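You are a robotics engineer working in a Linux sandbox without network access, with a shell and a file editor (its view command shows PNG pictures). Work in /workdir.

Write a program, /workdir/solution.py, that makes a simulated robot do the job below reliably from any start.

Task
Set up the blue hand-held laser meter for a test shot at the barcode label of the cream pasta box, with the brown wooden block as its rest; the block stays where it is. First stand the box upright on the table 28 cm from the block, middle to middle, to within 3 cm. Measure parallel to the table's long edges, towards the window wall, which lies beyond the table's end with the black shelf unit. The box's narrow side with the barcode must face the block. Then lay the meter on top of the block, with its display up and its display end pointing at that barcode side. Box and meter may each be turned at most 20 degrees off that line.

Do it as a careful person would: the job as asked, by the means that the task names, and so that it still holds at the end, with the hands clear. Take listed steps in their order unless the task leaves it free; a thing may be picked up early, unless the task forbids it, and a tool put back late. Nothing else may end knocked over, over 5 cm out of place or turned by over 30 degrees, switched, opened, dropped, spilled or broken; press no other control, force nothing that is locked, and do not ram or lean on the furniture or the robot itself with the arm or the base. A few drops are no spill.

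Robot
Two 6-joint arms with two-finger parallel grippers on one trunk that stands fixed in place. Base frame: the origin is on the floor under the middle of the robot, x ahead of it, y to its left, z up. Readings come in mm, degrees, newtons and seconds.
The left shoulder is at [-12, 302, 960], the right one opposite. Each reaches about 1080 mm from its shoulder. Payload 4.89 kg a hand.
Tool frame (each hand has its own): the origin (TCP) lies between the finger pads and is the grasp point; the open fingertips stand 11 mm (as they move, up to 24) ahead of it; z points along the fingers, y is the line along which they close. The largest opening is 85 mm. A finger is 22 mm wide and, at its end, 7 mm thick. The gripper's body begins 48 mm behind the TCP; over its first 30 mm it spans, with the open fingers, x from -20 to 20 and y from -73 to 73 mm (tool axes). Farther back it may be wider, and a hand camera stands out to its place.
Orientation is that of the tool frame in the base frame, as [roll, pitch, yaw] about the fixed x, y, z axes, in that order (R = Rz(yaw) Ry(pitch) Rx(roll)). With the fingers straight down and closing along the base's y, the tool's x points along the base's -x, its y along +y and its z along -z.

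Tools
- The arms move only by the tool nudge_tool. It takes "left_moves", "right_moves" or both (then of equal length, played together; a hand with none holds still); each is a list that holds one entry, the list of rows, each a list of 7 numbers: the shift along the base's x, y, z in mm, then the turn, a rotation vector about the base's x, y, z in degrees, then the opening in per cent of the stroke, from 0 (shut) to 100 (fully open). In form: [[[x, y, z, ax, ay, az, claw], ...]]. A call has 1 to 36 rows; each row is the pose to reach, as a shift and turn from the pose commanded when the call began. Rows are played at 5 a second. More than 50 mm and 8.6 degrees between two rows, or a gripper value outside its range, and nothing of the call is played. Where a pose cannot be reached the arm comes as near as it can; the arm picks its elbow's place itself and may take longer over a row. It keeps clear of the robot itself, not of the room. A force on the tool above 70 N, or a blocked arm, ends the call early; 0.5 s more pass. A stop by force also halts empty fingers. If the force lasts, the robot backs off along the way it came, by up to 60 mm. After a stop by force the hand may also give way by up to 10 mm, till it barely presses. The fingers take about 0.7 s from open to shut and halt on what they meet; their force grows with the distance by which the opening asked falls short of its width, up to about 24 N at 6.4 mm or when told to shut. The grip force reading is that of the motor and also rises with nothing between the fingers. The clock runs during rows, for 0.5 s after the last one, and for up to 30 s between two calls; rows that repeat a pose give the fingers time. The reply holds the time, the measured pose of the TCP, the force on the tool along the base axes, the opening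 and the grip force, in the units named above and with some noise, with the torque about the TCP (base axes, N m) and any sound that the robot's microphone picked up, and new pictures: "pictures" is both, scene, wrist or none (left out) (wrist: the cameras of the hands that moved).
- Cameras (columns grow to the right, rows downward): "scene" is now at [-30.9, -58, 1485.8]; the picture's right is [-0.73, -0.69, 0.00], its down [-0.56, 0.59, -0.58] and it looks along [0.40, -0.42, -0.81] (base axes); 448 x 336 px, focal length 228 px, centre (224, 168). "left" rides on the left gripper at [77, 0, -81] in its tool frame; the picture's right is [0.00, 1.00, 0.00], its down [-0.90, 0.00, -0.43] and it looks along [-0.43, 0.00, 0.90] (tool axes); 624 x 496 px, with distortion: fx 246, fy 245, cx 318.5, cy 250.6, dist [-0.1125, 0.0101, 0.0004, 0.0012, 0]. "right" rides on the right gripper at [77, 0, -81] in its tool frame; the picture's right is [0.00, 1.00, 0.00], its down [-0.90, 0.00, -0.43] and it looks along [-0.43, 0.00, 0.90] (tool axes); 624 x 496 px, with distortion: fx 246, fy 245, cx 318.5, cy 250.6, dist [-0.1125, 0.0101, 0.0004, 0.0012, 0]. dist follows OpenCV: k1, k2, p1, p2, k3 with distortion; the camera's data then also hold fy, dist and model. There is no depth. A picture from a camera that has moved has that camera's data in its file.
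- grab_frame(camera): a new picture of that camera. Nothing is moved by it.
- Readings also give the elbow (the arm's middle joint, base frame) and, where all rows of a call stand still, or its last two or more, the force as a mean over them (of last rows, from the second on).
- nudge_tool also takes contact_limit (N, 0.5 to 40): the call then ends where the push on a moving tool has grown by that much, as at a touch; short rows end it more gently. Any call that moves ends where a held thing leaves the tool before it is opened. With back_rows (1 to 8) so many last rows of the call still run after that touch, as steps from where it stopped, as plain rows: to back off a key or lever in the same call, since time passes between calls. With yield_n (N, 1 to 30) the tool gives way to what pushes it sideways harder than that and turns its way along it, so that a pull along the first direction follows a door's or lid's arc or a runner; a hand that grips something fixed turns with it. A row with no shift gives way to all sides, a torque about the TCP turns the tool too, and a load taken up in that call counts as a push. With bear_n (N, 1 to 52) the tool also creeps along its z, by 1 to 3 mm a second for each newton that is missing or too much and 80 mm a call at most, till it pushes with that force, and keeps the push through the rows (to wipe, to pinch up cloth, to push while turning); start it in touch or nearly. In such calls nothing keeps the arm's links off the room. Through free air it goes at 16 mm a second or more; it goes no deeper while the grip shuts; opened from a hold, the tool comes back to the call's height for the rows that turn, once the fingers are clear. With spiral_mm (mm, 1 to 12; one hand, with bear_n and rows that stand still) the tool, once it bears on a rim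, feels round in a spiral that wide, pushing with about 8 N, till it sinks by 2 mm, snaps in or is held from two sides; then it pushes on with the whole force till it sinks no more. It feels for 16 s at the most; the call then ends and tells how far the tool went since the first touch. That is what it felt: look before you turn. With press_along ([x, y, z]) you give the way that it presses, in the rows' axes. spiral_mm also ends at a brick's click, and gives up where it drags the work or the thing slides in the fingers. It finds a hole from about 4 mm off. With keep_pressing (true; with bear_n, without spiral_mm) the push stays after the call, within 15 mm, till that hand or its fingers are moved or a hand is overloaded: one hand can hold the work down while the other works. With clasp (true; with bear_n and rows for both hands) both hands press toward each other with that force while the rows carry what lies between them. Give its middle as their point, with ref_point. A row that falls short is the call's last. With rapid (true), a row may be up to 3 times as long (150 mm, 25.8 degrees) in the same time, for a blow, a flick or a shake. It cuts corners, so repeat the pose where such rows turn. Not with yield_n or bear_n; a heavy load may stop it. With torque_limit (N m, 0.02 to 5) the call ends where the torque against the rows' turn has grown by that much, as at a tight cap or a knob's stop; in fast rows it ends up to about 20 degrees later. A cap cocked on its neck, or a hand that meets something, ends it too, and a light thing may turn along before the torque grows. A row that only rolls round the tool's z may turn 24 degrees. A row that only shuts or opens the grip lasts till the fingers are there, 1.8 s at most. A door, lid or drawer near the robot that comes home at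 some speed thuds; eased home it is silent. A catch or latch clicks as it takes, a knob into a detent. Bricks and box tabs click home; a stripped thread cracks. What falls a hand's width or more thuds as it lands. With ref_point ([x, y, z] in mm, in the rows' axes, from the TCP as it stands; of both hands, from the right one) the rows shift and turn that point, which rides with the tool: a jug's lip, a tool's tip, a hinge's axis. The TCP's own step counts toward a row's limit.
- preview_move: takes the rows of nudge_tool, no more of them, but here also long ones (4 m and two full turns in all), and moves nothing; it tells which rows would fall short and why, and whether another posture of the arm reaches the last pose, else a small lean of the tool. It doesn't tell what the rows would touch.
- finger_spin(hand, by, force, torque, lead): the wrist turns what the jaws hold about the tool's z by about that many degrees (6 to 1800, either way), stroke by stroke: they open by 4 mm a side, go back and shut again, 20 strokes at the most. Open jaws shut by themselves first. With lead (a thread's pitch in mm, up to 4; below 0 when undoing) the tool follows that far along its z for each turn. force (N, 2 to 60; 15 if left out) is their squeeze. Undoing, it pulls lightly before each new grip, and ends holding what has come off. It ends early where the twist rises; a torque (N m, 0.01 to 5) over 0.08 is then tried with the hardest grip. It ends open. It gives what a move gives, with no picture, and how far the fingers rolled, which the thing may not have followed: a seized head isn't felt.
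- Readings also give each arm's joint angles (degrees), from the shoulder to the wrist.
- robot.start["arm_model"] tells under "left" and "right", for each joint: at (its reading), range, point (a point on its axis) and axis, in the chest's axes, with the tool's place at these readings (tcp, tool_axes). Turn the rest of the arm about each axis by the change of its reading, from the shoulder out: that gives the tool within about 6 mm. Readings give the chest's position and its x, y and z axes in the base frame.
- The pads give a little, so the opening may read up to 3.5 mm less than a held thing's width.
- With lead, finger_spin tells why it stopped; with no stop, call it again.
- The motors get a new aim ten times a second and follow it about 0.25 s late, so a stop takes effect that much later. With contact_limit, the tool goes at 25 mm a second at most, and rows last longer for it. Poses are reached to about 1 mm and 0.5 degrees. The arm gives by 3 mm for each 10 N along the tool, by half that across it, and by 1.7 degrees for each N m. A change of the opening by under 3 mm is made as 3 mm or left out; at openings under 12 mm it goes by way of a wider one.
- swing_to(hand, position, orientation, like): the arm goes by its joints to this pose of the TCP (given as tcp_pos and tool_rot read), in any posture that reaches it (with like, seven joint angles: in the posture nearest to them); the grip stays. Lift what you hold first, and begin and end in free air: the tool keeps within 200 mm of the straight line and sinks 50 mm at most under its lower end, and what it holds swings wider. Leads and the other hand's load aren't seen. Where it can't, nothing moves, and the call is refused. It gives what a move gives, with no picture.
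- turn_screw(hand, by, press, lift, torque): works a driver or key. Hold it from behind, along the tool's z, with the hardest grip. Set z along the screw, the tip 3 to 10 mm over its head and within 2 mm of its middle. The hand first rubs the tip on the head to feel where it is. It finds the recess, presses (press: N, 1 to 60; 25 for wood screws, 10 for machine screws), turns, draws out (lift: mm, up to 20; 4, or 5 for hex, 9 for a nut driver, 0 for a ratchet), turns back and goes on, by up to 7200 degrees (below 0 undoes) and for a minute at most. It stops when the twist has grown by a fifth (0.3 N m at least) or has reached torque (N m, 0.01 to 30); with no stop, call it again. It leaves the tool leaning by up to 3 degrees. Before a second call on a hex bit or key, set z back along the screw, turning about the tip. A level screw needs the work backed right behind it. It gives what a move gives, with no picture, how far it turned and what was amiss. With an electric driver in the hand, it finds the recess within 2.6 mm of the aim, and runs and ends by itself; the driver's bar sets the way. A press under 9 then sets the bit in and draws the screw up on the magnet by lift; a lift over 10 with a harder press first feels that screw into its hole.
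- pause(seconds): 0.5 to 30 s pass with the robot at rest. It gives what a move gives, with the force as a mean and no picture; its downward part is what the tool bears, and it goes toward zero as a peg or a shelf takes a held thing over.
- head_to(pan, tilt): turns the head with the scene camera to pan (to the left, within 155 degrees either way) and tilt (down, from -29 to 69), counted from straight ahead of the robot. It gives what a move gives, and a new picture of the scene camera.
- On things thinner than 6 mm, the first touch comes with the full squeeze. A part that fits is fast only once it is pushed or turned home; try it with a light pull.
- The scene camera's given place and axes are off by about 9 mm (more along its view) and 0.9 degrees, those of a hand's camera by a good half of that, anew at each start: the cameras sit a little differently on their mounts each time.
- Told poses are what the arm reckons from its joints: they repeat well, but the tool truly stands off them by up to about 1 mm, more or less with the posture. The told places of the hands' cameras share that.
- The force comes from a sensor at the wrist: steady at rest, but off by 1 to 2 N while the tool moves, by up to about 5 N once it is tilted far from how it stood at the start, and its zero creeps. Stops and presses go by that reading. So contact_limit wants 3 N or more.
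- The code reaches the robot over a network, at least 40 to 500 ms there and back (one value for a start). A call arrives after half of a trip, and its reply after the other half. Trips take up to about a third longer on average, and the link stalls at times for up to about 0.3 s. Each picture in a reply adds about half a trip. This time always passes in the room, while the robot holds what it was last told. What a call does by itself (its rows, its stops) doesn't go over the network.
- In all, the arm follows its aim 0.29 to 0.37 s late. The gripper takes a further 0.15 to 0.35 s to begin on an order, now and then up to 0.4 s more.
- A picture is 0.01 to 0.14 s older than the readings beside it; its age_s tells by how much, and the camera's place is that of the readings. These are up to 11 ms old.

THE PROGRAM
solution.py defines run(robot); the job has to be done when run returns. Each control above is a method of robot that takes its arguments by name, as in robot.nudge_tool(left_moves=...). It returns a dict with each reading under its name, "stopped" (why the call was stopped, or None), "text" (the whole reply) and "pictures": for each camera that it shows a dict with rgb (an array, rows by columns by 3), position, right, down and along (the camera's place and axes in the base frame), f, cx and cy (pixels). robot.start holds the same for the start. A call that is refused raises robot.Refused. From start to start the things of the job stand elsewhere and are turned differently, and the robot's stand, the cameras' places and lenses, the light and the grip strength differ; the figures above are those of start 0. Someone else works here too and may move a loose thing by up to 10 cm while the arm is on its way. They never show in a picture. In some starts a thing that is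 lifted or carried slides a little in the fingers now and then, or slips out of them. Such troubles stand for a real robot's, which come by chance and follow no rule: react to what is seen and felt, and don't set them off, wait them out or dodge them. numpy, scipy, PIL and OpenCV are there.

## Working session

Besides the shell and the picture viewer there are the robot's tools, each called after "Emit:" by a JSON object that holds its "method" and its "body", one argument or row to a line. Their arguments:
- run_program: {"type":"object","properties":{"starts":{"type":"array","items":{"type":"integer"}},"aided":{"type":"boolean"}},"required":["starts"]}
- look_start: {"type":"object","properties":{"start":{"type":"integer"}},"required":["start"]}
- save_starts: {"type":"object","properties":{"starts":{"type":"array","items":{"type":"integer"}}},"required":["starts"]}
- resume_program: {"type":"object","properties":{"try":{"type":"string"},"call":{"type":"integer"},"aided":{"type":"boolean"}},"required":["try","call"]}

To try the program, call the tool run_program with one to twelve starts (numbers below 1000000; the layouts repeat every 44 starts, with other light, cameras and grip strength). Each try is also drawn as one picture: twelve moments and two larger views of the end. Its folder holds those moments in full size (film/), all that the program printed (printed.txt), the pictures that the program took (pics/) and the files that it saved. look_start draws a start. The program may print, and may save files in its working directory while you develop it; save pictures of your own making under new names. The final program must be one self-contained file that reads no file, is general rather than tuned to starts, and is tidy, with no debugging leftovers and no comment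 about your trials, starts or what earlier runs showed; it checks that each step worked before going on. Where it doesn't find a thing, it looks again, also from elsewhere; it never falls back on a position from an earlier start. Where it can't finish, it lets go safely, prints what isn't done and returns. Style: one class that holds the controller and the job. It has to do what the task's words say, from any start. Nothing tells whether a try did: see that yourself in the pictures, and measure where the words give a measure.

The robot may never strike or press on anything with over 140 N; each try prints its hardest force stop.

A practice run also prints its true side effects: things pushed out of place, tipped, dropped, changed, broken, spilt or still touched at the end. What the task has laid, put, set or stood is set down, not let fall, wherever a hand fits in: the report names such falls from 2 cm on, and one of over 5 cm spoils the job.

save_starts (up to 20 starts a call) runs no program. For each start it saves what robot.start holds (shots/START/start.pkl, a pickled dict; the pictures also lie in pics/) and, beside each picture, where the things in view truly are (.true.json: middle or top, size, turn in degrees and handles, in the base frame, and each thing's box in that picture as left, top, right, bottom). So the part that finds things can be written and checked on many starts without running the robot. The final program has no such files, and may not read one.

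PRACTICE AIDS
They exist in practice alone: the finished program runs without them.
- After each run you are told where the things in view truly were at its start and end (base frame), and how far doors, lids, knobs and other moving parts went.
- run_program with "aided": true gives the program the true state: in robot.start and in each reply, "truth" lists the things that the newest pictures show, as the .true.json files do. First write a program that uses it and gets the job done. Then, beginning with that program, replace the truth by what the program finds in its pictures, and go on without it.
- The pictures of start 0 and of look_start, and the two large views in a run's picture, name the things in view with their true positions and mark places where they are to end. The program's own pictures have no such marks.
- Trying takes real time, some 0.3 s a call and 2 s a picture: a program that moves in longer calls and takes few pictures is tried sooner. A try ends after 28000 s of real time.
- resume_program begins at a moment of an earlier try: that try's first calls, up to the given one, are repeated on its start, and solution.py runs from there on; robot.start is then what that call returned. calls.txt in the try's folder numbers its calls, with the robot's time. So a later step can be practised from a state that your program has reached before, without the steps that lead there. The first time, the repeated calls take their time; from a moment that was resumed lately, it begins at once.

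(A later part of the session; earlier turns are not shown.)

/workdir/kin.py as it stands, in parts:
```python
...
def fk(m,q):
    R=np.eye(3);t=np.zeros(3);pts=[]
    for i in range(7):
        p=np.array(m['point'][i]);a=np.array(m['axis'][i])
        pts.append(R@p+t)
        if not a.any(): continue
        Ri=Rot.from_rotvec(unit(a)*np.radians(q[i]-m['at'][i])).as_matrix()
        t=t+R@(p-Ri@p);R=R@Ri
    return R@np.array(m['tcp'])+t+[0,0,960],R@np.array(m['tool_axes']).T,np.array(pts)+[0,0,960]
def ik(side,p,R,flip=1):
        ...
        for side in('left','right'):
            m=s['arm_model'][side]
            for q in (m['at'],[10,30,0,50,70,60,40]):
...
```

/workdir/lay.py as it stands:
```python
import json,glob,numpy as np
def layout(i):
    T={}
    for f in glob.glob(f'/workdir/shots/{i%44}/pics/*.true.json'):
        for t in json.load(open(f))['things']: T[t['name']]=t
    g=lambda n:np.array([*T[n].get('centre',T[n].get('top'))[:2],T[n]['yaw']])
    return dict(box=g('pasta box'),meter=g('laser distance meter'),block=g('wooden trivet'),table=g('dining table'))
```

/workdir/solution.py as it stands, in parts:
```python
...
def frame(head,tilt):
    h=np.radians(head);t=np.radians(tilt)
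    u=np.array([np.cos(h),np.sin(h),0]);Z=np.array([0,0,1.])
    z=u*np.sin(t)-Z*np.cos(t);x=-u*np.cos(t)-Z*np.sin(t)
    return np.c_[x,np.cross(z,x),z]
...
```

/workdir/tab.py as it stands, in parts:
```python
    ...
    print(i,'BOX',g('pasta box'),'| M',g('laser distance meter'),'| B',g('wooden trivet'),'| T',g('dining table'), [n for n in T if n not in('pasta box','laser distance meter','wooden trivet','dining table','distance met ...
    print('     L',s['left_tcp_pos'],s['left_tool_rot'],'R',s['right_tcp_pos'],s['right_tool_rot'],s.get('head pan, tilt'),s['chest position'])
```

View /workdir/v/a.png

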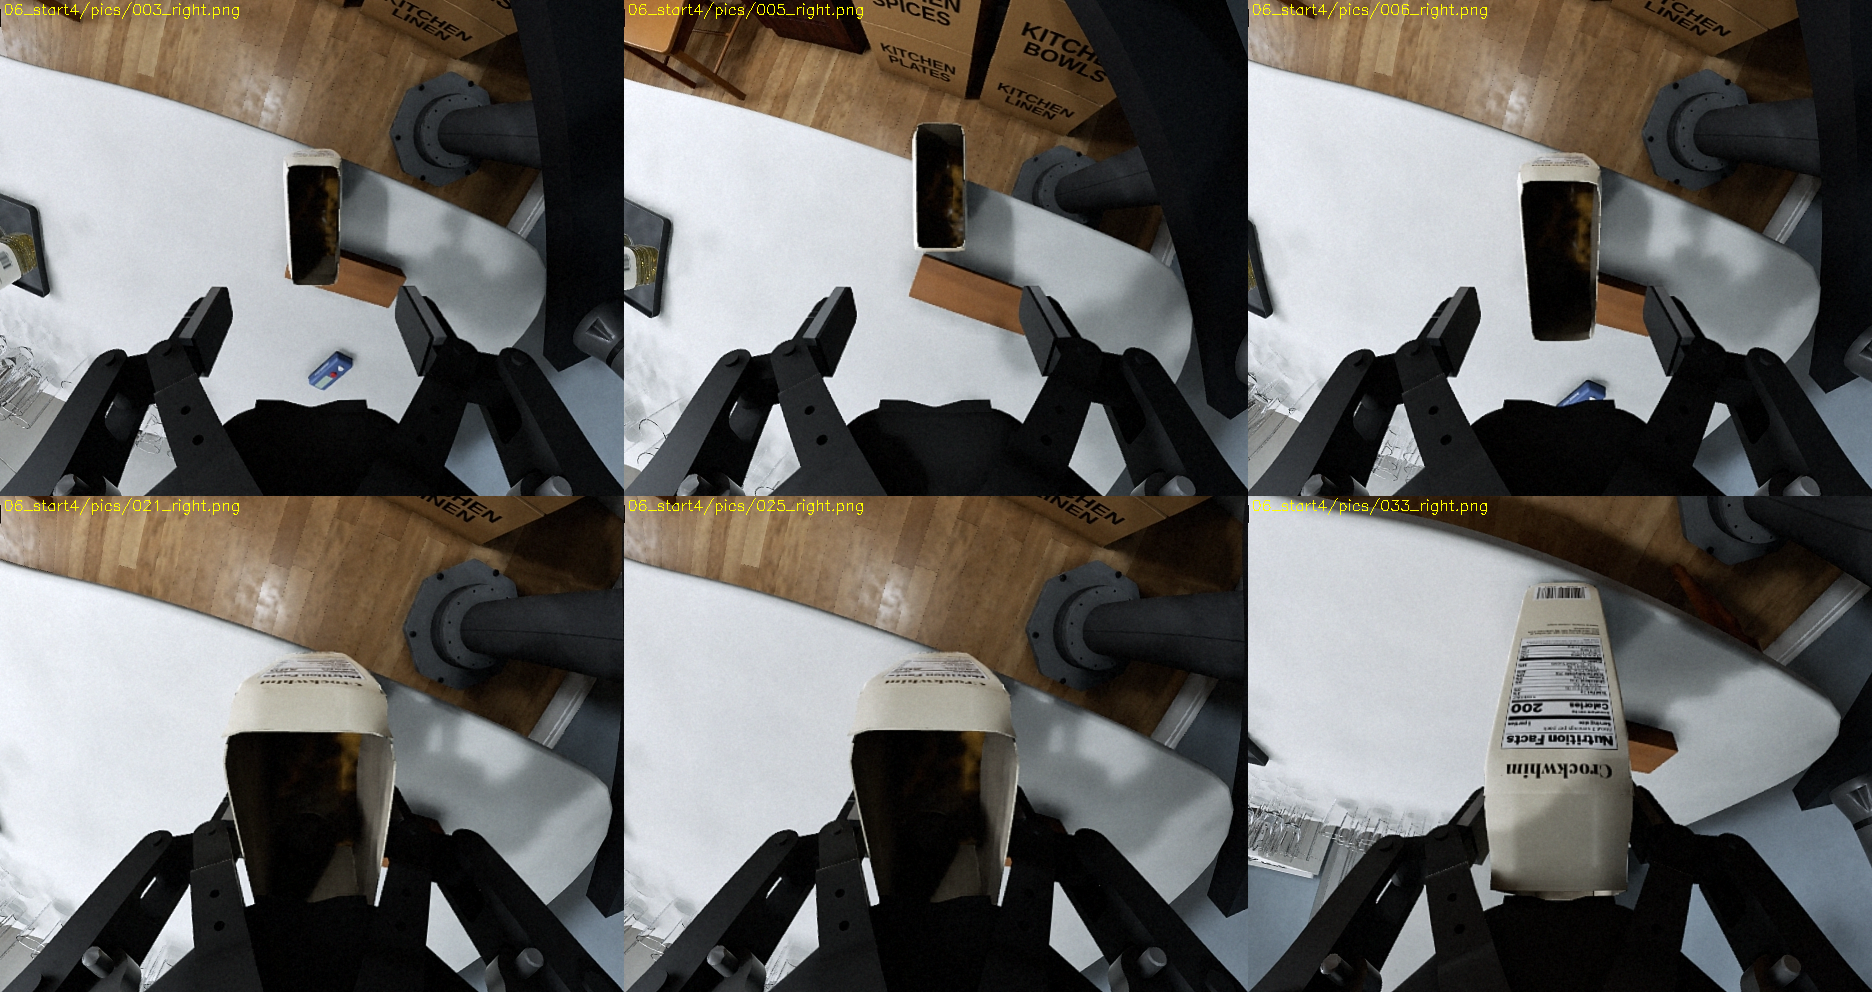

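```bash
cd /workdir; mkdir -p src; cat > src/head.py <<'E'
"""Stand the pasta box in line with the wooden block, then lay the laser meter on the block, aimed at it.

Lengths are in mm and angles in degrees. A place is (x, y, yaw) in the base frame.
"""
import itertools

import cv2
import numpy as np
from scipy.optimize import least_squares
from scipy.spatial.transform import Rotation

HANDS = ("left", "right")
UP = np.array([0.0, 0.0, 1.0])
TABLE_Z = 765.0
TABLE_SIZE = np.array([1540.0, 900.0])
SIZE = {"box": (122.0, 56.0, 190.0), "meter": (112.0, 48.0, 26.0), "block": (200.0, 70.0, 35.0)}
SHOT_LENGTH = 280.0

# Grips across a thing's width: (lean of the tool, TCP's shift along the thing, TCP's height, cost).
GRIPS = {
    "box": [(0, 0, 161, 0.0), (10, 0, 164, 0.3), (20, 0, 168, 1.2), (35, 38, 164, 2.0), (45, 37, 164, 2.0),
            (55, 37, 157, 2.2), (62, 37, 152, 2.8)],
    "meter": [(0, 0, 27, 0.0), (12, 0, 28, 0.6), (24, 0, 29, 1.6)],
}
STAND_OFF = {"box": (65.0, 115.0), "meter": (40.0, 130.0)}
CARRY_HEIGHT = 18.0

# Balls that cover the open hand with its camera, in the tool frame: x, y, z, radius.
HAND_BALLS = np.array([(0, 48, 0, 12), (0, -48, 0, 12), (0, 55, -32, 18), (0, -55, -32, 18), (0, 54, -62, 20),
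                       (0, -54, -62, 20), (0, 0, -85, 38), (0, 0, -125, 45), (0, 0, -180, 48),
                       (80, 0, -88, 32), (48, 0, -110, 25)], float)
ARM_RADII = np.array([60, 60, 60, 55, 45, 45, 50, 70, 70, 60, 60, 75], float)


def unit(angle):
    """Level unit vectors for headings."""
    a = np.radians(angle)
    return np.stack([np.cos(a), np.sin(a), np.zeros_like(a)], -1)


def wrap(angle, period=360.0):
    return (angle + period / 2) % period - period / 2


def dot(a, b):
    return (a * b).sum(-1)


def tool_axes(heading, lean):
    """Tool axes, as columns, with the fingers leaning from straight down towards the heading."""
    heading, lean = np.broadcast_arrays(np.asarray(heading, float), np.radians(lean))
    ahead, sin, cos = unit(heading), np.sin(lean)[..., None], np.cos(lean)[..., None]
    x, z = -ahead * cos - UP * sin, ahead * sin - UP * cos
    return np.stack([x, np.cross(z, x), z], -1)


def to_base(place, points, z=TABLE_Z):
    """Points (K, 3) of things at places (..., 3), as (..., K, 3) in the base frame."""
    place = np.asarray(place, float)[..., None, :]
    origin = place * [1, 1, 0] + z * UP
    return origin + points[:, :1] * unit(place[..., 2]) + points[:, 1:2] * unit(place[..., 2] + 90) + points[:, 2:] * UP


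def to_local(place, points):
    """Level coordinates of base-frame points in the frame of a place."""
    offset = np.asarray(points)[..., :2] - place[:2]
    return np.stack([offset @ unit(place[2])[:2], offset @ unit(place[2] + 90)[:2]], -1)


def outside_rectangle(local, size, rounding=0.0):
    """Signed distance of level points from a centred rectangle."""
    excess = np.abs(local) - np.asarray(size[:2]) / 2 + rounding
    return np.linalg.norm(np.maximum(excess, 0), axis=-1) + np.minimum(excess.max(-1), 0) - rounding


def outline(size, z=0.0, per_side=5):
    """Points round a centred rectangle."""
    corners = np.array([(1, 1), (-1, 1), (-1, -1), (1, -1), (1, 1)]) * np.asarray(size[:2]) / 2
    points = np.vstack([np.linspace(a, b, per_side, endpoint=False) for a, b in itertools.pairwise(corners)])
    return np.c_[points, np.full(len(points), z)]


class LaserShotSetup:
    """Finds the things with the cameras, plans the arms' moves and does the job."""

    def __init__(self, robot):
        self.robot = robot
        self.reply = robot.start
        self.arms = {hand: self.read_arm(hand) for hand in HANDS}
        self.claw = {hand: 100.0 for hand in HANDS}
        self.places = {}
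        self.base_z = {name: TABLE_Z for name in SIZE}
        self.table = None
        self.window_heading = None
        self.room = None
        self.held = None
        self.views = []

E
cat > src/arm.py <<'E'
    # ------------------------------------------------------------------ arm geometry

    def read_arm(self, hand):
        model = self.reply["arm_model"][hand]
        point, axis = np.array(model["point"]) + self.reply["chest position"], np.array(model["axis"])
        tcp = np.array(model["tcp"]) + self.reply["chest position"]
        return {"base": point[0],
                "upper": np.linalg.norm(np.cross(point[3] - point[1], axis[1])),
                "fore": np.linalg.norm(np.cross(point[4] - point[3], axis[1])),
                "side": (point[5] - point[0]) @ axis[1],
                "wrist": abs((point[6] - point[5]) @ axis[5]),
                "tool": (tcp - point[5]) @ model["tool_axes"][2]}

    def pose(self, hand):
        axes = Rotation.from_euler("xyz", self.reply[f"{hand}_tool_rot"], degrees=True).as_matrix()
        return np.array(self.reply[f"{hand}_tcp_pos"]), axes

    def joints(self, hand, position, axes):
        """Elbow-up posture for tool poses: swing, lift, elbow, wrist pitch, wrist yaw, roll. NaN out of reach."""
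        arm, z = self.arms[hand], axes[..., 2]
        centre = position - arm["tool"] * z - arm["base"]
        with np.errstate(invalid="ignore"):
            swing = np.degrees(np.arctan2(centre[..., 1], centre[..., 0])
                               - np.arcsin(arm["side"] / np.linalg.norm(centre[..., :2], axis=-1)))
            ahead, left = unit(swing), unit(swing + 90)
            link = np.cross(z, left)
            link /= np.linalg.norm(link, axis=-1, keepdims=True)
            wrist = centre - arm["wrist"] * link
            out, up = dot(wrist, ahead), wrist[..., 2]
            elbow = np.arccos((out ** 2 + up ** 2 - arm["upper"] ** 2 - arm["fore"] ** 2)
                              / (2 * arm["upper"] * arm["fore"]))
        lift = np.arctan2(up, out) + np.arctan2(arm["fore"] * np.sin(elbow), arm["upper"] + arm["fore"] * np.cos(elbow))
        pitch = np.arctan2(link[..., 2], dot(link, ahead))
        yaw = np.arcsin(np.clip(dot(z, left), -1, 1))
        roll = np.arctan2(dot(np.cross(axes[..., 0], link), z), -dot(link, axes[..., 0]))
        return np.stack([swing, *np.degrees([lift, elbow, pitch, yaw, roll])], -1)

    def posture(self, hand):
        return self.joints(hand, *self.pose(hand))

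    def body(self, hand, joints):
        """For postures: the TCP, the tool's axes, and the centres of balls that cover hand and arm."""
        arm = self.arms[hand]
        ahead, left = unit(joints[..., 0]), unit(joints[..., 0] + 90)
        lift, elbow, pitch, yaw, roll = np.moveaxis(np.radians(joints[..., 1:]), -1, 0)[..., None]
        upper, fore, link = (np.cos(a) * ahead + np.sin(a) * UP for a in (lift, lift - elbow, pitch))
        bend = arm["base"] + arm["upper"] * upper
        wrist = bend + arm["fore"] * fore
        aside = arm["side"] * left
        centre = wrist + aside + arm["wrist"] * link
        z = np.sin(yaw) * left + np.cos(yaw) * np.cross(left, link)
        x = -np.cos(roll) * link - np.sin(roll) * np.cross(z, link)
        position, axes = centre + arm["tool"] * z, np.stack([x, np.cross(z, x), z], -1)
        arm_balls = [centre, wrist + aside, wrist, *(wrist - k * 80 * fore for k in range(1, 5)), bend, bend - aside,
                     bend - aside - 140 * upper, bend - aside - 280 * upper, arm["base"] - aside / 2]
        hand_balls = position[..., None, :] + HAND_BALLS[:, :3] @ np.swapaxes(axes, -1, -2)
        return position, axes, np.concatenate([hand_balls, np.stack(arm_balls, -2)], -2)

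    def posture_cost(self, hand, joints, ignore=(), other_arm=True):
        """How awkward or tight postures are; infinite where they can't be taken or would touch something."""
        valid = np.isfinite(joints).all(-1)
        joints = np.where(valid[..., None], joints, 45.0)
        swing, lift, elbow, pitch, yaw, roll = np.moveaxis(joints, -1, 0)
        valid &= ((np.abs(swing) < 130) & (lift > -15) & (lift < 150) & (elbow > 9) & (elbow < 158)
                  & (np.abs(yaw) < 65) & (np.abs(roll) < 170) & (np.abs(pitch - lift + elbow) < 150))
        cost = (np.maximum(30 - elbow, 0) / 12) ** 2 + (np.maximum(elbow - 130, 0) / 14) ** 2 + (roll / 220) ** 2
        balls, radii = self.body(hand, joints)[2], np.r_[HAND_BALLS[:, 3], ARM_RADII]
        lowest = balls[..., 2] - radii
        valid &= lowest.min(-1) > TABLE_Z + 5
        for name, place in self.places.items():
            if name not in ignore:
                beside = np.maximum(outside_rectangle(to_local(place, balls), SIZE[name]), 0)
                above = np.maximum(balls[..., 2] - self.base_z[name] - SIZE[name][2], 0)
                gap = (np.hypot(beside, above) - radii).min(-1)
                valid &= gap > 4
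                cost += (np.maximum(35 - gap, 0) / 18) ** 2
        if self.room is not None:
            gap = np.maximum(self.room_at("tall", balls) - radii, lowest - TABLE_Z - 320).min(-1)
            cost += (np.maximum(30 - gap, 0) / 20) ** 2
        if other_arm:
            other = self.other(hand)
            theirs = self.body(other, self.posture(other))[2]
            gap = (np.linalg.norm(balls[..., None, :] - theirs, axis=-1) - radii - radii[:, None]).min((-1, -2))
            valid &= gap > 25
        return np.where(valid, cost, np.inf)

    @staticmethod
    def other(hand):
        return HANDS[1 - HANDS.index(hand)]

    # ------------------------------------------------------------------ moving

    def play(self, paths, step=40.0, settle=2, **options):
        """Lead hands along dense paths {hand: (positions, axes)}. Tells whether they got to the ends unstopped."""
        progress = {}
        for hand, (positions, axes) in paths.items():
            turns = Rotation.from_matrix(axes[1:] @ np.swapaxes(axes[:-1], 1, 2)).magnitude()
            strides = np.maximum(np.linalg.norm(np.diff(positions, axis=0), axis=1), np.degrees(turns) * 5.8)
            progress[hand] = np.r_[0, np.cumsum(strides + 1e-6)] / step
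        count = int(max(p[-1] for p in progress.values())) + 1
        marks = np.r_[0.4, np.arange(1, count), count - 0.4, count] / count if count > 1 else np.ones(1)
        for first in range(0, len(marks), 22):
            part, last = marks[first:first + 22], first + 22 >= len(marks)
            moves = {}
            for hand, (positions, axes) in paths.items():
                position, turned = self.pose(hand)
                index = np.minimum(np.searchsorted(progress[hand], part * progress[hand][-1]), len(positions) - 1)
                turns = Rotation.from_matrix(axes[index] @ turned.T).as_rotvec(degrees=True)
                rows = np.c_[positions[index] - position, turns, np.full(len(part), self.claw[hand])].tolist()
                moves[f"{hand}_moves"] = [rows + rows[-1:] * (settle if last else 0)]
            self.reply = self.robot.nudge_tool(**moves, pictures="none", **options)
            if self.reply["stopped"]:
                return False
        return all(np.linalg.norm(self.pose(hand)[0] - path[0][-1]) < 6 for hand, path in paths.items())

    def line(self, hand, position, axes=None, **options):
        """Move the tool along a straight line."""
        start, turned = self.pose(hand)
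        turn = Rotation.from_matrix((turned if axes is None else axes) @ turned.T).as_rotvec()
        share = np.linspace(0, 1, 200)[:, None]
        path = start + share * (position - start), Rotation.from_rotvec(share * turn).as_matrix() @ turned
        return self.play({hand: path}, **options)

    def set_claw(self, hand, percent):
        self.claw[hand] = percent
        self.reply = self.robot.nudge_tool(**{f"{hand}_moves": [[[0, 0, 0, 0, 0, 0, percent]] * 8]}, pictures="none")

    def route(self, hand, goal):
        """Postures from the present one to the goal, by way of raised ones where that keeps clearer."""
        start = self.posture(hand)

        def raised(joints, rise):
            position, axes, _ = self.body(hand, joints)
            tries = self.joints(hand, position + rise * UP - np.arange(0, 300, 20)[:, None] * unit(joints[0]), axes)
            return [j for j in tries if j[2] > 25][:1]

        best, best_cost = None, np.inf
        for before, after in itertools.product((0, 100, 250), repeat=2):
            stops = [start, *(raised(start, before) if before else []), *(raised(goal, after) if after else []), goal]
            sparse = np.vstack([np.linspace(a, b, 25) for a, b in itertools.pairwise(stops)])
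            costs = self.posture_cost(hand, sparse)
            costs[:np.argmax(np.isfinite(costs[:8]))] = 0
            cost = costs.max() + costs.mean() + (before + after) / 500
            if cost < best_cost:
                best, best_cost = stops, cost
        return best and np.vstack([np.linspace(a, b, 400) for a, b in itertools.pairwise(best)])

    def travel(self, goals):
        """Take empty hands through free air to the postures {hand: joints}."""
        routes = {hand: self.route(hand, goal) for hand, goal in goals.items()}
        if any(route is None for route in routes.values()):
            return False
        return self.play({hand: self.body(hand, route)[:2] for hand, route in routes.items()})

    def lookout(self, hand, swing, reach=380.0, height=1230.0, heading=None, lean=15.0):
        """A raised posture, with the swing counted outwards from straight ahead."""
        base = self.arms[hand]["base"]
        bearing = swing * np.sign(base[1])
        position = (base + reach * unit(bearing)) * [1, 1, 0] + height * UP
        return self.joints(hand, position, tool_axes(bearing if heading is None else heading, lean))

    def make_way(self, hand, postures):
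        """Park the other arm clear of the postures that this one is about to take."""
        other, radii = self.other(hand), np.r_[HAND_BALLS[:, 3], ARM_RADII]
        needed = self.body(hand, np.vstack([postures, np.linspace(self.posture(hand), postures[0], 8)]))[2]

        def gap(joints):
            theirs = self.body(other, joints)[2]
            return (np.linalg.norm(needed[..., None, :] - theirs, axis=-1) - radii - radii[:, None]).min()

        if gap(self.posture(other)) < 110:
            spots = [self.lookout(other, swing) for swing in (-20, 0, 20, 40, 60)]
            self.travel({other: max(spots, key=lambda joints: min(gap(joints), 130))})

    # ------------------------------------------------------------------ planning

    @staticmethod
    def grips(name):
        """Rows of: turn against the thing, lean, shift, height, cost."""
        return np.array([(turn, sign * lean, -sign * shift, height, cost) for lean, shift, height, cost in GRIPS[name]
                         for sign in ((1, -1) if lean else (1,)) for turn in (0, 180)], float)

    @staticmethod
    def grip_pose(place, grip, z, back=0.0):
        """The tool's pose for a grip on a thing whose foot is at height z, drawn back along the fingers."""
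        heading = place[..., 2] + grip[..., 0]
        axes = tool_axes(heading, grip[..., 1])
        position = place * [1, 1, 0] + grip[..., 2:3] * unit(heading) + (grip[..., 3] + z)[..., None] * UP
        return position - back * axes[..., 2], axes

    def grip_costs(self, hand, name, places, z):
        """Cost of taking or leaving the thing at each place with each grip: (places, grips)."""
        places, grips = places[:, None], self.grips(name)
        ignore = (name, "block") if z > TABLE_Z else (name,)
        costs = [self.posture_cost(hand, self.joints(hand, *self.grip_pose(places, grips, z + lift, back)), ignore, False)
                 for lift, back in ((0, 0), (CARRY_HEIGHT, 0), (0, STAND_OFF[name][0]))]
        return np.max(costs, 0)

    def foot_room(self, name, places, ignore=()):
        """Free table round the thing's foot at each place."""
        foot = to_base(places, outline(SIZE[name]))
        gaps = [outside_rectangle(to_local(place, foot), SIZE[other]) for other, place in self.places.items()
                if other != name and other not in ignore]
        return np.min([self.room_at("flat", foot) + 15, *gaps], 0).min(-1)

    def carry_way(self, hand, name, grip, start, end, end_z):
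        """Places and heights that take a held thing low over free table to the end. None if there is no such way."""
        share = np.linspace(0, 1, 41)[:, None]
        across = unit(np.degrees(np.arctan2(*(end - start)[1::-1])) + 90)
        short = wrap(end[2] - start[2])
        best, best_cost = None, np.inf
        for turn, bow, peak, (early, late) in itertools.product(
                (short, short - 360 * np.sign(short)), (0, 40, -40, 90, -90, 150, -150, 220, -220), (0.6, 1.0, 1.7),
                ((0, 1), (0, 0.5), (0.5, 1))):
            if bow == 0 and peak != 1:
                continue
            way = start + share * (end - start) + bow * np.sin(np.pi * share ** peak) * across
            way[:, 2] = start[2] + turn * np.clip((share[:, 0] - early) / (late - early), 0, 1)
            cost = abs(bow) / 150 + abs(turn) / 360 + 0.1 * (late - early < 1)
            if cost >= best_cost:
                continue
            room = self.foot_room(name, way, ("block",) if end_z > TABLE_Z or self.base_z[name] > TABLE_Z else ())
            heights = self.carry_heights(name, way)
            joints = self.joints(hand, *self.grip_pose(way, grip, heights))
            if not np.abs(np.diff(joints[:, 5])).max() < 90:
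                continue
            wanted = np.minimum(45, np.minimum(room[0] + 150 * share[:, 0], room[-1] + 150 * (1 - share[:, 0])) - 5)
            cost += (np.maximum(wanted - room, 0).max() / 12) ** 2
            cost += self.posture_cost(hand, joints, (name, "block") if name == "meter" else (name,), False).max()
            if cost < best_cost:
                best, best_cost = np.c_[way, heights], cost
        return best, best_cost

    def carry_heights(self, name, way):
        """Just clear of the table, rising in good time wherever the way leads over the block or the meter."""
        foot = to_base(way, outline(SIZE[name]))
        heights = np.full(len(way), TABLE_Z + CARRY_HEIGHT)
        for other in {"block", "meter"} - {name}:
            gap = outside_rectangle(to_local(self.places[other], foot), SIZE[other]).min(-1)
            near, far = (25, 60) if name == "meter" else (10, 22)
            rise = np.interp(gap, (near, far), (self.base_z[other] - TABLE_Z + SIZE[other][2], 0))
            heights = np.maximum(heights, TABLE_Z + CARRY_HEIGHT + rise)
        return heights

    def plan(self, name, goals, goal_costs, goal_z, keep=None):
        """The best next move: to one of the goals, or to a stop on the table from which one can be reached."""
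        start, grips = self.places[name], self.grips(name)
        take = np.array([self.grip_costs(hand, name, start[None], self.base_z[name])[0] for hand in HANDS]) + grips[:, 4]
        if keep is not None:
            take[keep] -= 1.0
        leave = np.array([self.grip_costs(hand, name, goals, goal_z) for hand in HANDS]) + goal_costs[:, None]
        move = self.best_move(name, take[:, None] + leave, goals, goal_z)
        if move is None or move["cost"] > 7 + (leave + grips[:, 4]).min():
            middle = (start + goals[0]) / 2
            stops = np.array([(middle[0] + x, middle[1] + y, goals[0, 2] + turn) for turn in range(0, 360, 45)
                              for x, y in itertools.product(range(-240, 241, 60), repeat=2)])
            stops = stops[self.foot_room(name, stops) > 60]
            if len(stops):
                there = np.array([self.grip_costs(hand, name, stops, TABLE_Z) for hand in HANDS])
                onward = (there + grips[:, 4] + leave.min(1)[:, None]).min((0, 2))
                onward += (np.linalg.norm((stops - start)[:, :2], axis=1) + np.linalg.norm((stops - goals[0])[:, :2], axis=1)) / 400
                relay = self.best_move(name, take[:, None] + there + onward[:, None] + 3, stops, TABLE_Z)
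                if relay is not None and (move is None or relay["cost"] < move["cost"]):
                    move = {**relay, "final": False}
        return move

    def best_move(self, name, costs, ends, end_z):
        """Of the cheapest choices in costs (hands, ends, grips), the best that has a way from start to end."""
        best = None
        for flat in np.argsort(costs, axis=None)[:12]:
            h, e, g = np.unravel_index(flat, costs.shape)
            if not np.isfinite(costs[h, e, g]) or (best and costs[h, e, g] + 0.5 > best["cost"]):
                break
            grip = self.grips(name)[g]
            way, cost = self.carry_way(HANDS[h], name, grip, self.places[name], ends[e], end_z)
            cost = costs[h, e, g] + cost / 2
            if way is not None and (best is None or cost < best["cost"]):
                best = {"hand": HANDS[h], "grip": grip, "way": way, "end": ends[e], "end_z": end_z, "cost": cost,
                        "final": True, "choice": (h, g)}
        return best

    def box_goals(self):
        """The box's exact place first, then places a little off it for when the arms can barely reach."""
        block, heading = self.places["block"], self.window_heading
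        exact = np.r_[(block + SHOT_LENGTH * unit(heading))[:2], heading + 180]
        shifts = [np.zeros(3)] + [r * unit(a) for r in (7, 14) for a in range(0, 360, 45)]
        slack = np.array([shift + turn * UP for turn in (0, -5, 5, -10, 10) for shift in shifts])
        return exact + slack, (np.linalg.norm(slack[:, :2], axis=1) / 7) ** 2 + (slack[:, 2] / 6) ** 2

    def meter_goals(self):
        return np.r_[self.places["block"][:2], self.window_heading][None], np.zeros(1)

E
cat > src/aided.py <<'E'
    # ------------------------------------------------------------------ aided stand-ins
    def room_at(self, kind, points):
        if kind == "flat":
            return -outside_rectangle(to_local(self.table, points), TABLE_SIZE, 120)
        return np.full(points.shape[:-1], 500.0)

    def truth(self, reply):
        names = {"pasta box": "box", "laser distance meter": "meter", "wooden trivet": "block"}
        for t in reply.get("truth", []):
            if t["name"] in names:
                n = names[t["name"]]
                new = np.array([*t["centre"][:2], t["yaw"]])
                if n in self.places and (self.held is None or self.held[1] != n) and np.linalg.norm((new - self.places[n])[:2]) > 8:
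                    print("   MOVED", n, self.places[n], new, "t", reply["time_s"])
                if self.held and self.held[1] == n:
                    print("   held", n, t["centre"], t["yaw"], t["tilt"], self.pose(self.held[0])[0])
                    continue
                self.places[n] = new
                self.base_z[n] = t["foot_top_z"][0]
                if t["tilt"] > 3: print("   TILTED", t)
            if t["name"] == "dining table":
                self.table = np.array([*t["top"][:2], t["yaw"]])

    def look(self, *cameras, tag=""):
        for camera in cameras:
            reply = self.robot.grab_frame(camera=camera)
            self.truth(reply)
            DATA.append({"tag": tag, "camera": camera, "picture": reply["pictures"][camera], "truth": reply.get("truth"),
                         "reply": {k: v for k, v in self.reply.items() if k not in ("pictures", "text", "truth", "arm_model")},
                         "held": self.held, "places": dict(self.places), "base_z": dict(self.base_z)})

    def say(self, what, hand):
        r = self.reply
        print(f"{r['time_s']:6.1f} {what:14s} {hand}", (r["stopped"] or "")[:110], r[hand + "_tcp_pos"], r.get(hand + "_mean force"), r[hand + "_wrist_torque"], r[hand + "_opening"], r[hand + "_gripper_force"])

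    def shift(self, name, goals, goal_z):
        keep = None
        for attempt in range(5):
            move = self.plan(name, *goals(), goal_z, keep)
            print("plan", name, move and {k: np.round(v, 1) if k not in ("hand",) else v for k, v in move.items() if k != "way"})
            hand, grip, way, keep = move["hand"], move["grip"], move["way"], move["choice"]
            start = self.places[name].copy()
            near, far = STAND_OFF[name]
            stands = [j for j in (self.joints(hand, *self.grip_pose(start, grip, self.base_z[name], b)) for b in np.linspace(far, near, 6)) if j[2] > 12]
            self.make_way(hand, np.vstack([stands[0], self.joints(hand, *self.grip_pose(way[::5, :3], grip, way[::5, 3]))]))
            ok = self.travel({hand: stands[0]}); self.say(f"hover {ok}", hand)
            self.look(hand, tag="hover " + name)
            if np.linalg.norm((self.places[name] - start)[:2]) > 8: continue
            ok = self.line(hand, *self.grip_pose(start, grip, self.base_z[name], near)); self.say(f"near {ok}", hand)
            self.look(hand, tag="near " + name)
            if np.linalg.norm((self.places[name] - start)[:2]) > 8: continue
            ok = self.line(hand, *self.grip_pose(start, grip, self.base_z[name]), contact_limit=5); self.say(f"down {ok}", hand)
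            self.look(hand, tag="at " + name)
            if not ok or np.linalg.norm((self.places[name] - start)[:2]) > 8:
                self.line(hand, *self.grip_pose(start, grip, self.base_z[name], near))
                continue
            self.set_claw(hand, 0); self.say("shut", hand)
            self.held = (hand, name)
            ok = self.line(hand, self.pose(hand)[0] + UP * (way[0, 3] - self.base_z[name]), step=8, settle=4); self.say(f"lift {ok}", hand)
            self.look(hand, tag="lifted " + name)
            dense = np.vstack([np.linspace(a, b, 20) for a, b in itertools.pairwise(way)])
            if ok:
                for part in np.array_split(dense, 2):
                    ok = self.play({hand: self.grip_pose(part[:, :3], grip, part[:, 3])}, step=16, settle=4); self.say(f"carry {ok}", hand)
                    self.look(hand, tag="carried " + name)
                    if not ok: break
            if ok:
                ok = self.line(hand, *self.grip_pose(way[-1, :3], grip, move["end_z"] - 8), step=5, settle=0, contact_limit=3.5); self.say(f"lower {ok}", hand)
            self.set_claw(hand, 100); self.say("open", hand)
            self.held = None
            self.places.pop(name)
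            p, a = self.pose(hand)
            ok = self.line(hand, p - near * a[:, 2], step=15); self.say(f"back {ok}", hand)
            self.look(hand, tag="left " + name)
            if name not in self.places: self.look(self.other(hand), "scene")
            print("   now", name, self.places[name], "wanted", move["end"])
            keep = None
            if move["final"] and np.linalg.norm((self.places[name] - goals()[0][0])[:2]) < 22:
                return hand

    def run(self):
        self.truth(self.reply)
        self.play({h: (self.pose(h)[0] + np.linspace(0, max(1130 - self.pose(h)[0][2], 1), 100)[:, None] * UP, np.tile(self.pose(h)[1], (100, 1, 1))) for h in HANDS}, settle=0)
        print(self.travel({h: self.lookout(h, -28, heading=0) for h in HANDS}))
        self.look("left", "right", "scene", tag="survey0")
        print(self.travel({h: self.lookout(h, -18, 600, 1200, heading=0, lean=0) for h in HANDS}))
        self.look("left", "right", tag="survey1")
        self.window_heading = self.table[2] - 180
        print(self.travel({"left": self.lookout("left", -15, 450, heading=self.table[2], lean=45), "right": self.lookout("right", -15, 450, heading=self.window_heading, lean=45)}))
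        self.look("left", "right", tag="ends")
        print(self.travel({"left": self.lookout("left", -20), "right": self.lookout("right", 25 if self.table[2] < 100 else -10)}))
        self.look("left", "right", tag="survey2")
        self.room = True
        hand = self.shift("box", self.box_goals, TABLE_Z)
        hand = self.shift("meter", self.meter_goals, TABLE_Z + 35)
        print(self.travel({hand: self.lookout(hand, -25, 560, 1180)}))
        self.look(hand, tag="final")
        print("RESULT box", np.round(self.places["box"] - self.box_goals()[0][0]), "meter", np.round(self.places["meter"] - self.meter_goals()[0][0]), self.base_z)


DATA = []
def run(robot):
    import pickle
    job = LaserShotSetup(robot)
    try:
        job.run()
    finally:
        pickle.dump({"data": DATA, "table": job.table}, open("data.pkl", "wb"))
E
cat src/head.py src/arm.py src/aided.py > solution.py
cat > plantest.py <<'E'
import pickle,time,sys,numpy as np
from lay import layout
import solution as S
class R: pass
for i in (map(int,sys.argv[1:]) if sys.argv[1:] else range(44)):
    r=R();r.start=pickle.load(open(f'shots/{i}/start.pkl','rb'))
    j=S.LaserShotSetup(r);l=layout(i);j.table=l.pop('table');j.places=l;j.window_heading=j.table[2]-180;j.room=True
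    if i==0:
        for h in S.HANDS:
            q=j.posture(h);p,a,b=j.body(h,q);print(j.arms[h],q,p-j.pose(h)[0],abs(a-j.pose(h)[1]).max())
    out=f'{i:2d}';t0=time.time()
    for name,goals,z in(('box',j.box_goals,765.),('meter',j.meter_goals,800.)):
        for k in range(3):
            m=j.plan(name,*goals(),z)
            if m is None: out+=' NONE';break
            w=m['way'];ln=np.linalg.norm(np.diff(w[:,:2],axis=0),axis=1).sum()
            out+=f" | {name} {m['hand'][0]} t{m['grip'][1]:.0f} c{m['cost']:.1f} len{ln:.0f} turn{w[-1,2]-w[0,2]:.0f} h{w[:,3].max()-765:.0f} d{np.round(m['end']-goals()[0][0]).astype(int)}"
            j.places[name]=m['end'];j.base_z[name]=m['end_z']
            if m['final']:break
    print(out,f'{time.time()-t0:.1f}s')
E
python3 plantest.py
```

```text
{'base': array([ 60. , 420. , 960.2]), 'upper': np.float64(425.0530798796215), 'fore': np.float64(391.911583525065), 'side': np.float64(-134.00504000000004), 'wrist': np.float64(100.00783999999999), 'tool': np.float64(242.00519)} [-3.12301738e+01  6.56886174e+01  7.12755370e+01  3.63800519e-15
 -5.99992730e-15 -3.12301738e+01] [ 0.00000000e+00 -5.68434189e-14  0.00000000e+00] 1.2246467991473532e-16
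{'base': array([  60. , -420. ,  960.2]), 'upper': np.float64(424.9371780247583), 'fore': np.float64(391.9107564583776), 'side': np.float64(134.04505), 'wrist': np.float64(100.01514000000005), 'tool': np.float64(242.01968000000014)} [-9.38391975e+01  1.04918178e+02  1.11836423e+02  6.69565737e-03
 -9.97755893e-02 -9.38392033e+01] [-2.84217094e-14  1.13686838e-13  0.00000000e+00] 2.220446049250313e-16
 0 | box r t0 c0.7 len448 turn-110 h18 d[0 0 0] | meter r t-12 c1.3 len349 turn-8 h53 d[0 0 0] 0.1s
 1 | box r t0 c0.5 len158 turn-110 h20 d[0 0 0] | meter l t0 c0.2 len232 turn-77 h53 d[0 0 0] 0.1s
 2 | box r t20 c1.6 len334 turn-110 h18 d[0 0 0] | meter r t0 c0.5 len356 turn65 h53 d[0 0 0] 0.1s
 3 | box r t55 c3.1 len290 turn-110 h18 d[0 0 0] | meter l t0 c0.3 len325 turn58 h53 d[0 0 0] 0.1s
 4 | box r t0 c0.4 len216 turn-110 h53 d[0 0 0] | meter l t0 c0.1 len267 turn-74 h53 d[0 0 0] 0.1s
 5 | box r t45 c2.4 len209 turn-110 h18 d[0 0 0] | meter r t0 c0.5 len193 turn140 h53 d[0 0 0] 0.1s
 6 | box l t35 c2.5 len225 turn-110 h18 d[0 0 0] | meter l t0 c0.4 len306 turn-103 h53 d[0 0 0] 0.1s
 7 | box r t0 c0.4 len233 turn-110 h18 d[0 0 0] | meter r t-12 c1.3 len388 turn24 h53 d[0 0 0] 0.1s
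 8 | box r t55 c6.9 len336 turn-100 h18 d[ 0  0 10] | meter l t0 c0.9 len526 turn126 h53 d[0 0 0] 0.2s
 9 | box r t10 c0.6 len325 turn-110 h18 d[0 0 0] | meter r t0 c0.5 len251 turn115 h53 d[0 0 0] 0.1s
10 | box r t0 c0.4 len267 turn-110 h18 d[0 0 0] | meter l t0 c0.5 len347 turn-85 h53 d[0 0 0] 0.1s
11 | box l t20 c1.7 len341 turn-110 h18 d[0 0 0] | meter l t-24 c3.4 len427 turn111 h53 d[0 0 0] 0.2s
12 | box r t0 c0.4 len410 turn-110 h18 d[0 0 0] | meter r t0 c0.4 len250 turn99 h53 d[0 0 0] 0.1s
13 | box r t0 c0.5 len234 turn-110 h18 d[0 0 0] | meter r t0 c0.3 len362 turn80 h53 d[0 0 0] 0.1s
14 | box l t35 c2.6 len429 turn-110 h18 d[0 0 0] | meter l t0 c0.4 len381 turn63 h53 d[0 0 0] 0.1s
15 | box l t10 c2.9 len247 turn-110 h18 d[-5  5  0] | meter l t0 c0.9 len231 turn167 h53 d[0 0 0] 0.2s
16 | box r t35 c2.4 len251 turn-110 h18 d[0 0 0] | meter r t0 c0.7 len197 turn102 h53 d[0 0 0] 0.1s
17 | box r t55 c2.9 len283 turn-110 h18 d[0 0 0] | meter l t0 c0.4 len244 turn82 h53 d[0 0 0] 0.1s
18 | box l t0 c0.4 len233 turn-110 h18 d[0 0 0] NONE 0.1s
19 | box l t20 c8.6 len110 turn-105 h18 d[-7  0  5] | meter l t0 c0.2 len344 turn-67 h53 d[0 0 0] 0.7s
20 | box r t0 c0.8 len514 turn-110 h18 d[0 0 0] | meter l t0 c0.4 len282 turn19 h53 d[0 0 0] 0.1s
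21 | box r t0 c0.4 len358 turn-110 h18 d[0 0 0] | meter r t0 c0.4 len257 turn84 h53 d[0 0 0] 0.1s
22 | box r t35 c2.4 len186 turn-110 h18 d[0 0 0] | meter l t0 c0.4 len165 turn83 h53 d[0 0 0] 0.1s
23 | box r t0 c0.4 len171 turn-110 h18 d[0 0 0] | meter l t0 c0.7 len218 turn96 h53 d[0 0 0] 0.1s
24 | box l t0 c0.4 len200 turn-110 h18 d[0 0 0] | meter r t0 c0.1 len288 turn24 h53 d[0 0 0] 0.1s
25 | box r t0 c0.3 len296 turn-110 h18 d[0 0 0] | meter r t0 c0.4 len287 turn-121 h53 d[0 0 0] 0.1s
26 | box r t45 c2.3 len166 turn-110 h18 d[0 0 0] | meter l t0 c0.3 len335 turn43 h53 d[0 0 0] 0.1s
27 | box r t0 c0.4 len246 turn-110 h18 d[0 0 0] | meter l t0 c1.8 len112 turn-14 h53 d[0 0 0] 0.1s
28 | box r t35 c2.4 len149 turn-110 h18 d[0 0 0] | meter l t0 c0.1 len233 turn-70 h53 d[0 0 0] 0.1s
29 | box r t55 c2.9 len329 turn-110 h18 d[0 0 0] | meter r t0 c0.5 len440 turn-169 h53 d[0 0 0] 0.1s
30 | box r t0 c0.4 len316 turn-110 h18 d[0 0 0] | meter l t0 c0.2 len282 turn-32 h53 d[0 0 0] 0.1s
31 | box l t10 c0.8 len355 turn-110 h18 d[0 0 0] | meter l t-12 c2.5 len464 turn176 h53 d[0 0 0] 0.1s
32 | box r t0 c0.3 len144 turn-110 h18 d[0 0 0] | meter r t0 c0.4 len307 turn50 h53 d[0 0 0] 0.1s
33 | box r t0 c6.0 len73 turn-65 h18 d[-167 -176   45] | box l t45 c2.1 len242 turn-45 h18 d[0 0 0] | meter l t0 c0.7 len369 turn117 h53 d[0 0 0] 0.5s
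34 | box r t20 c2.0 len249 turn-110 h18 d[0 0 0] | meter r t0 c0.7 len363 turn150 h53 d[0 0 0] 0.1s
35 | box r t45 c2.3 len96 turn-110 h18 d[0 0 0] | meter l t0 c0.2 len306 turn25 h53 d[0 0 0] 0.1s
36 | box r t45 c2.4 len103 turn-110 h18 d[0 0 0] | meter r t0 c0.3 len333 turn-96 h53 d[0 0 0] 0.1s
37 | box r t-10 c0.7 len233 turn-110 h18 d[0 0 0] | meter l t0 c0.1 len213 turn-6 h53 d[0 0 0] 0.1s
38 | box l t0 c0.4 len268 turn-110 h18 d[0 0 0] | meter l t0 c0.7 len411 turn126 h53 d[0 0 0] 0.1s
39 | box r t0 c0.5 len262 turn-110 h18 d[0 0 0] | meter r t0 c0.4 len304 turn-40 h53 d[0 0 0] 0.1s
40 | box r t10 c1.3 len237 turn-110 h18 d[0 0 0] | meter r t0 c0.6 len279 turn143 h53 d[0 0 0] 0.1s
41 | box l t35 c2.6 len305 turn-110 h18 d[0 0 0] | meter l t0 c0.1 len364 turn3 h53 d[0 0 0] 0.1s
42 | box l t20 c1.8 len391 turn-110 h18 d[0 0 0] | meter l t0 c0.8 len308 turn127 h53 d[0 0 0] 0.1s
43 | box r t0 c0.3 len193 turn-110 h18 d[0 0 0] | meter l t0 c0.4 len219 turn72 h53 d[0 0 0] 0.1s
```

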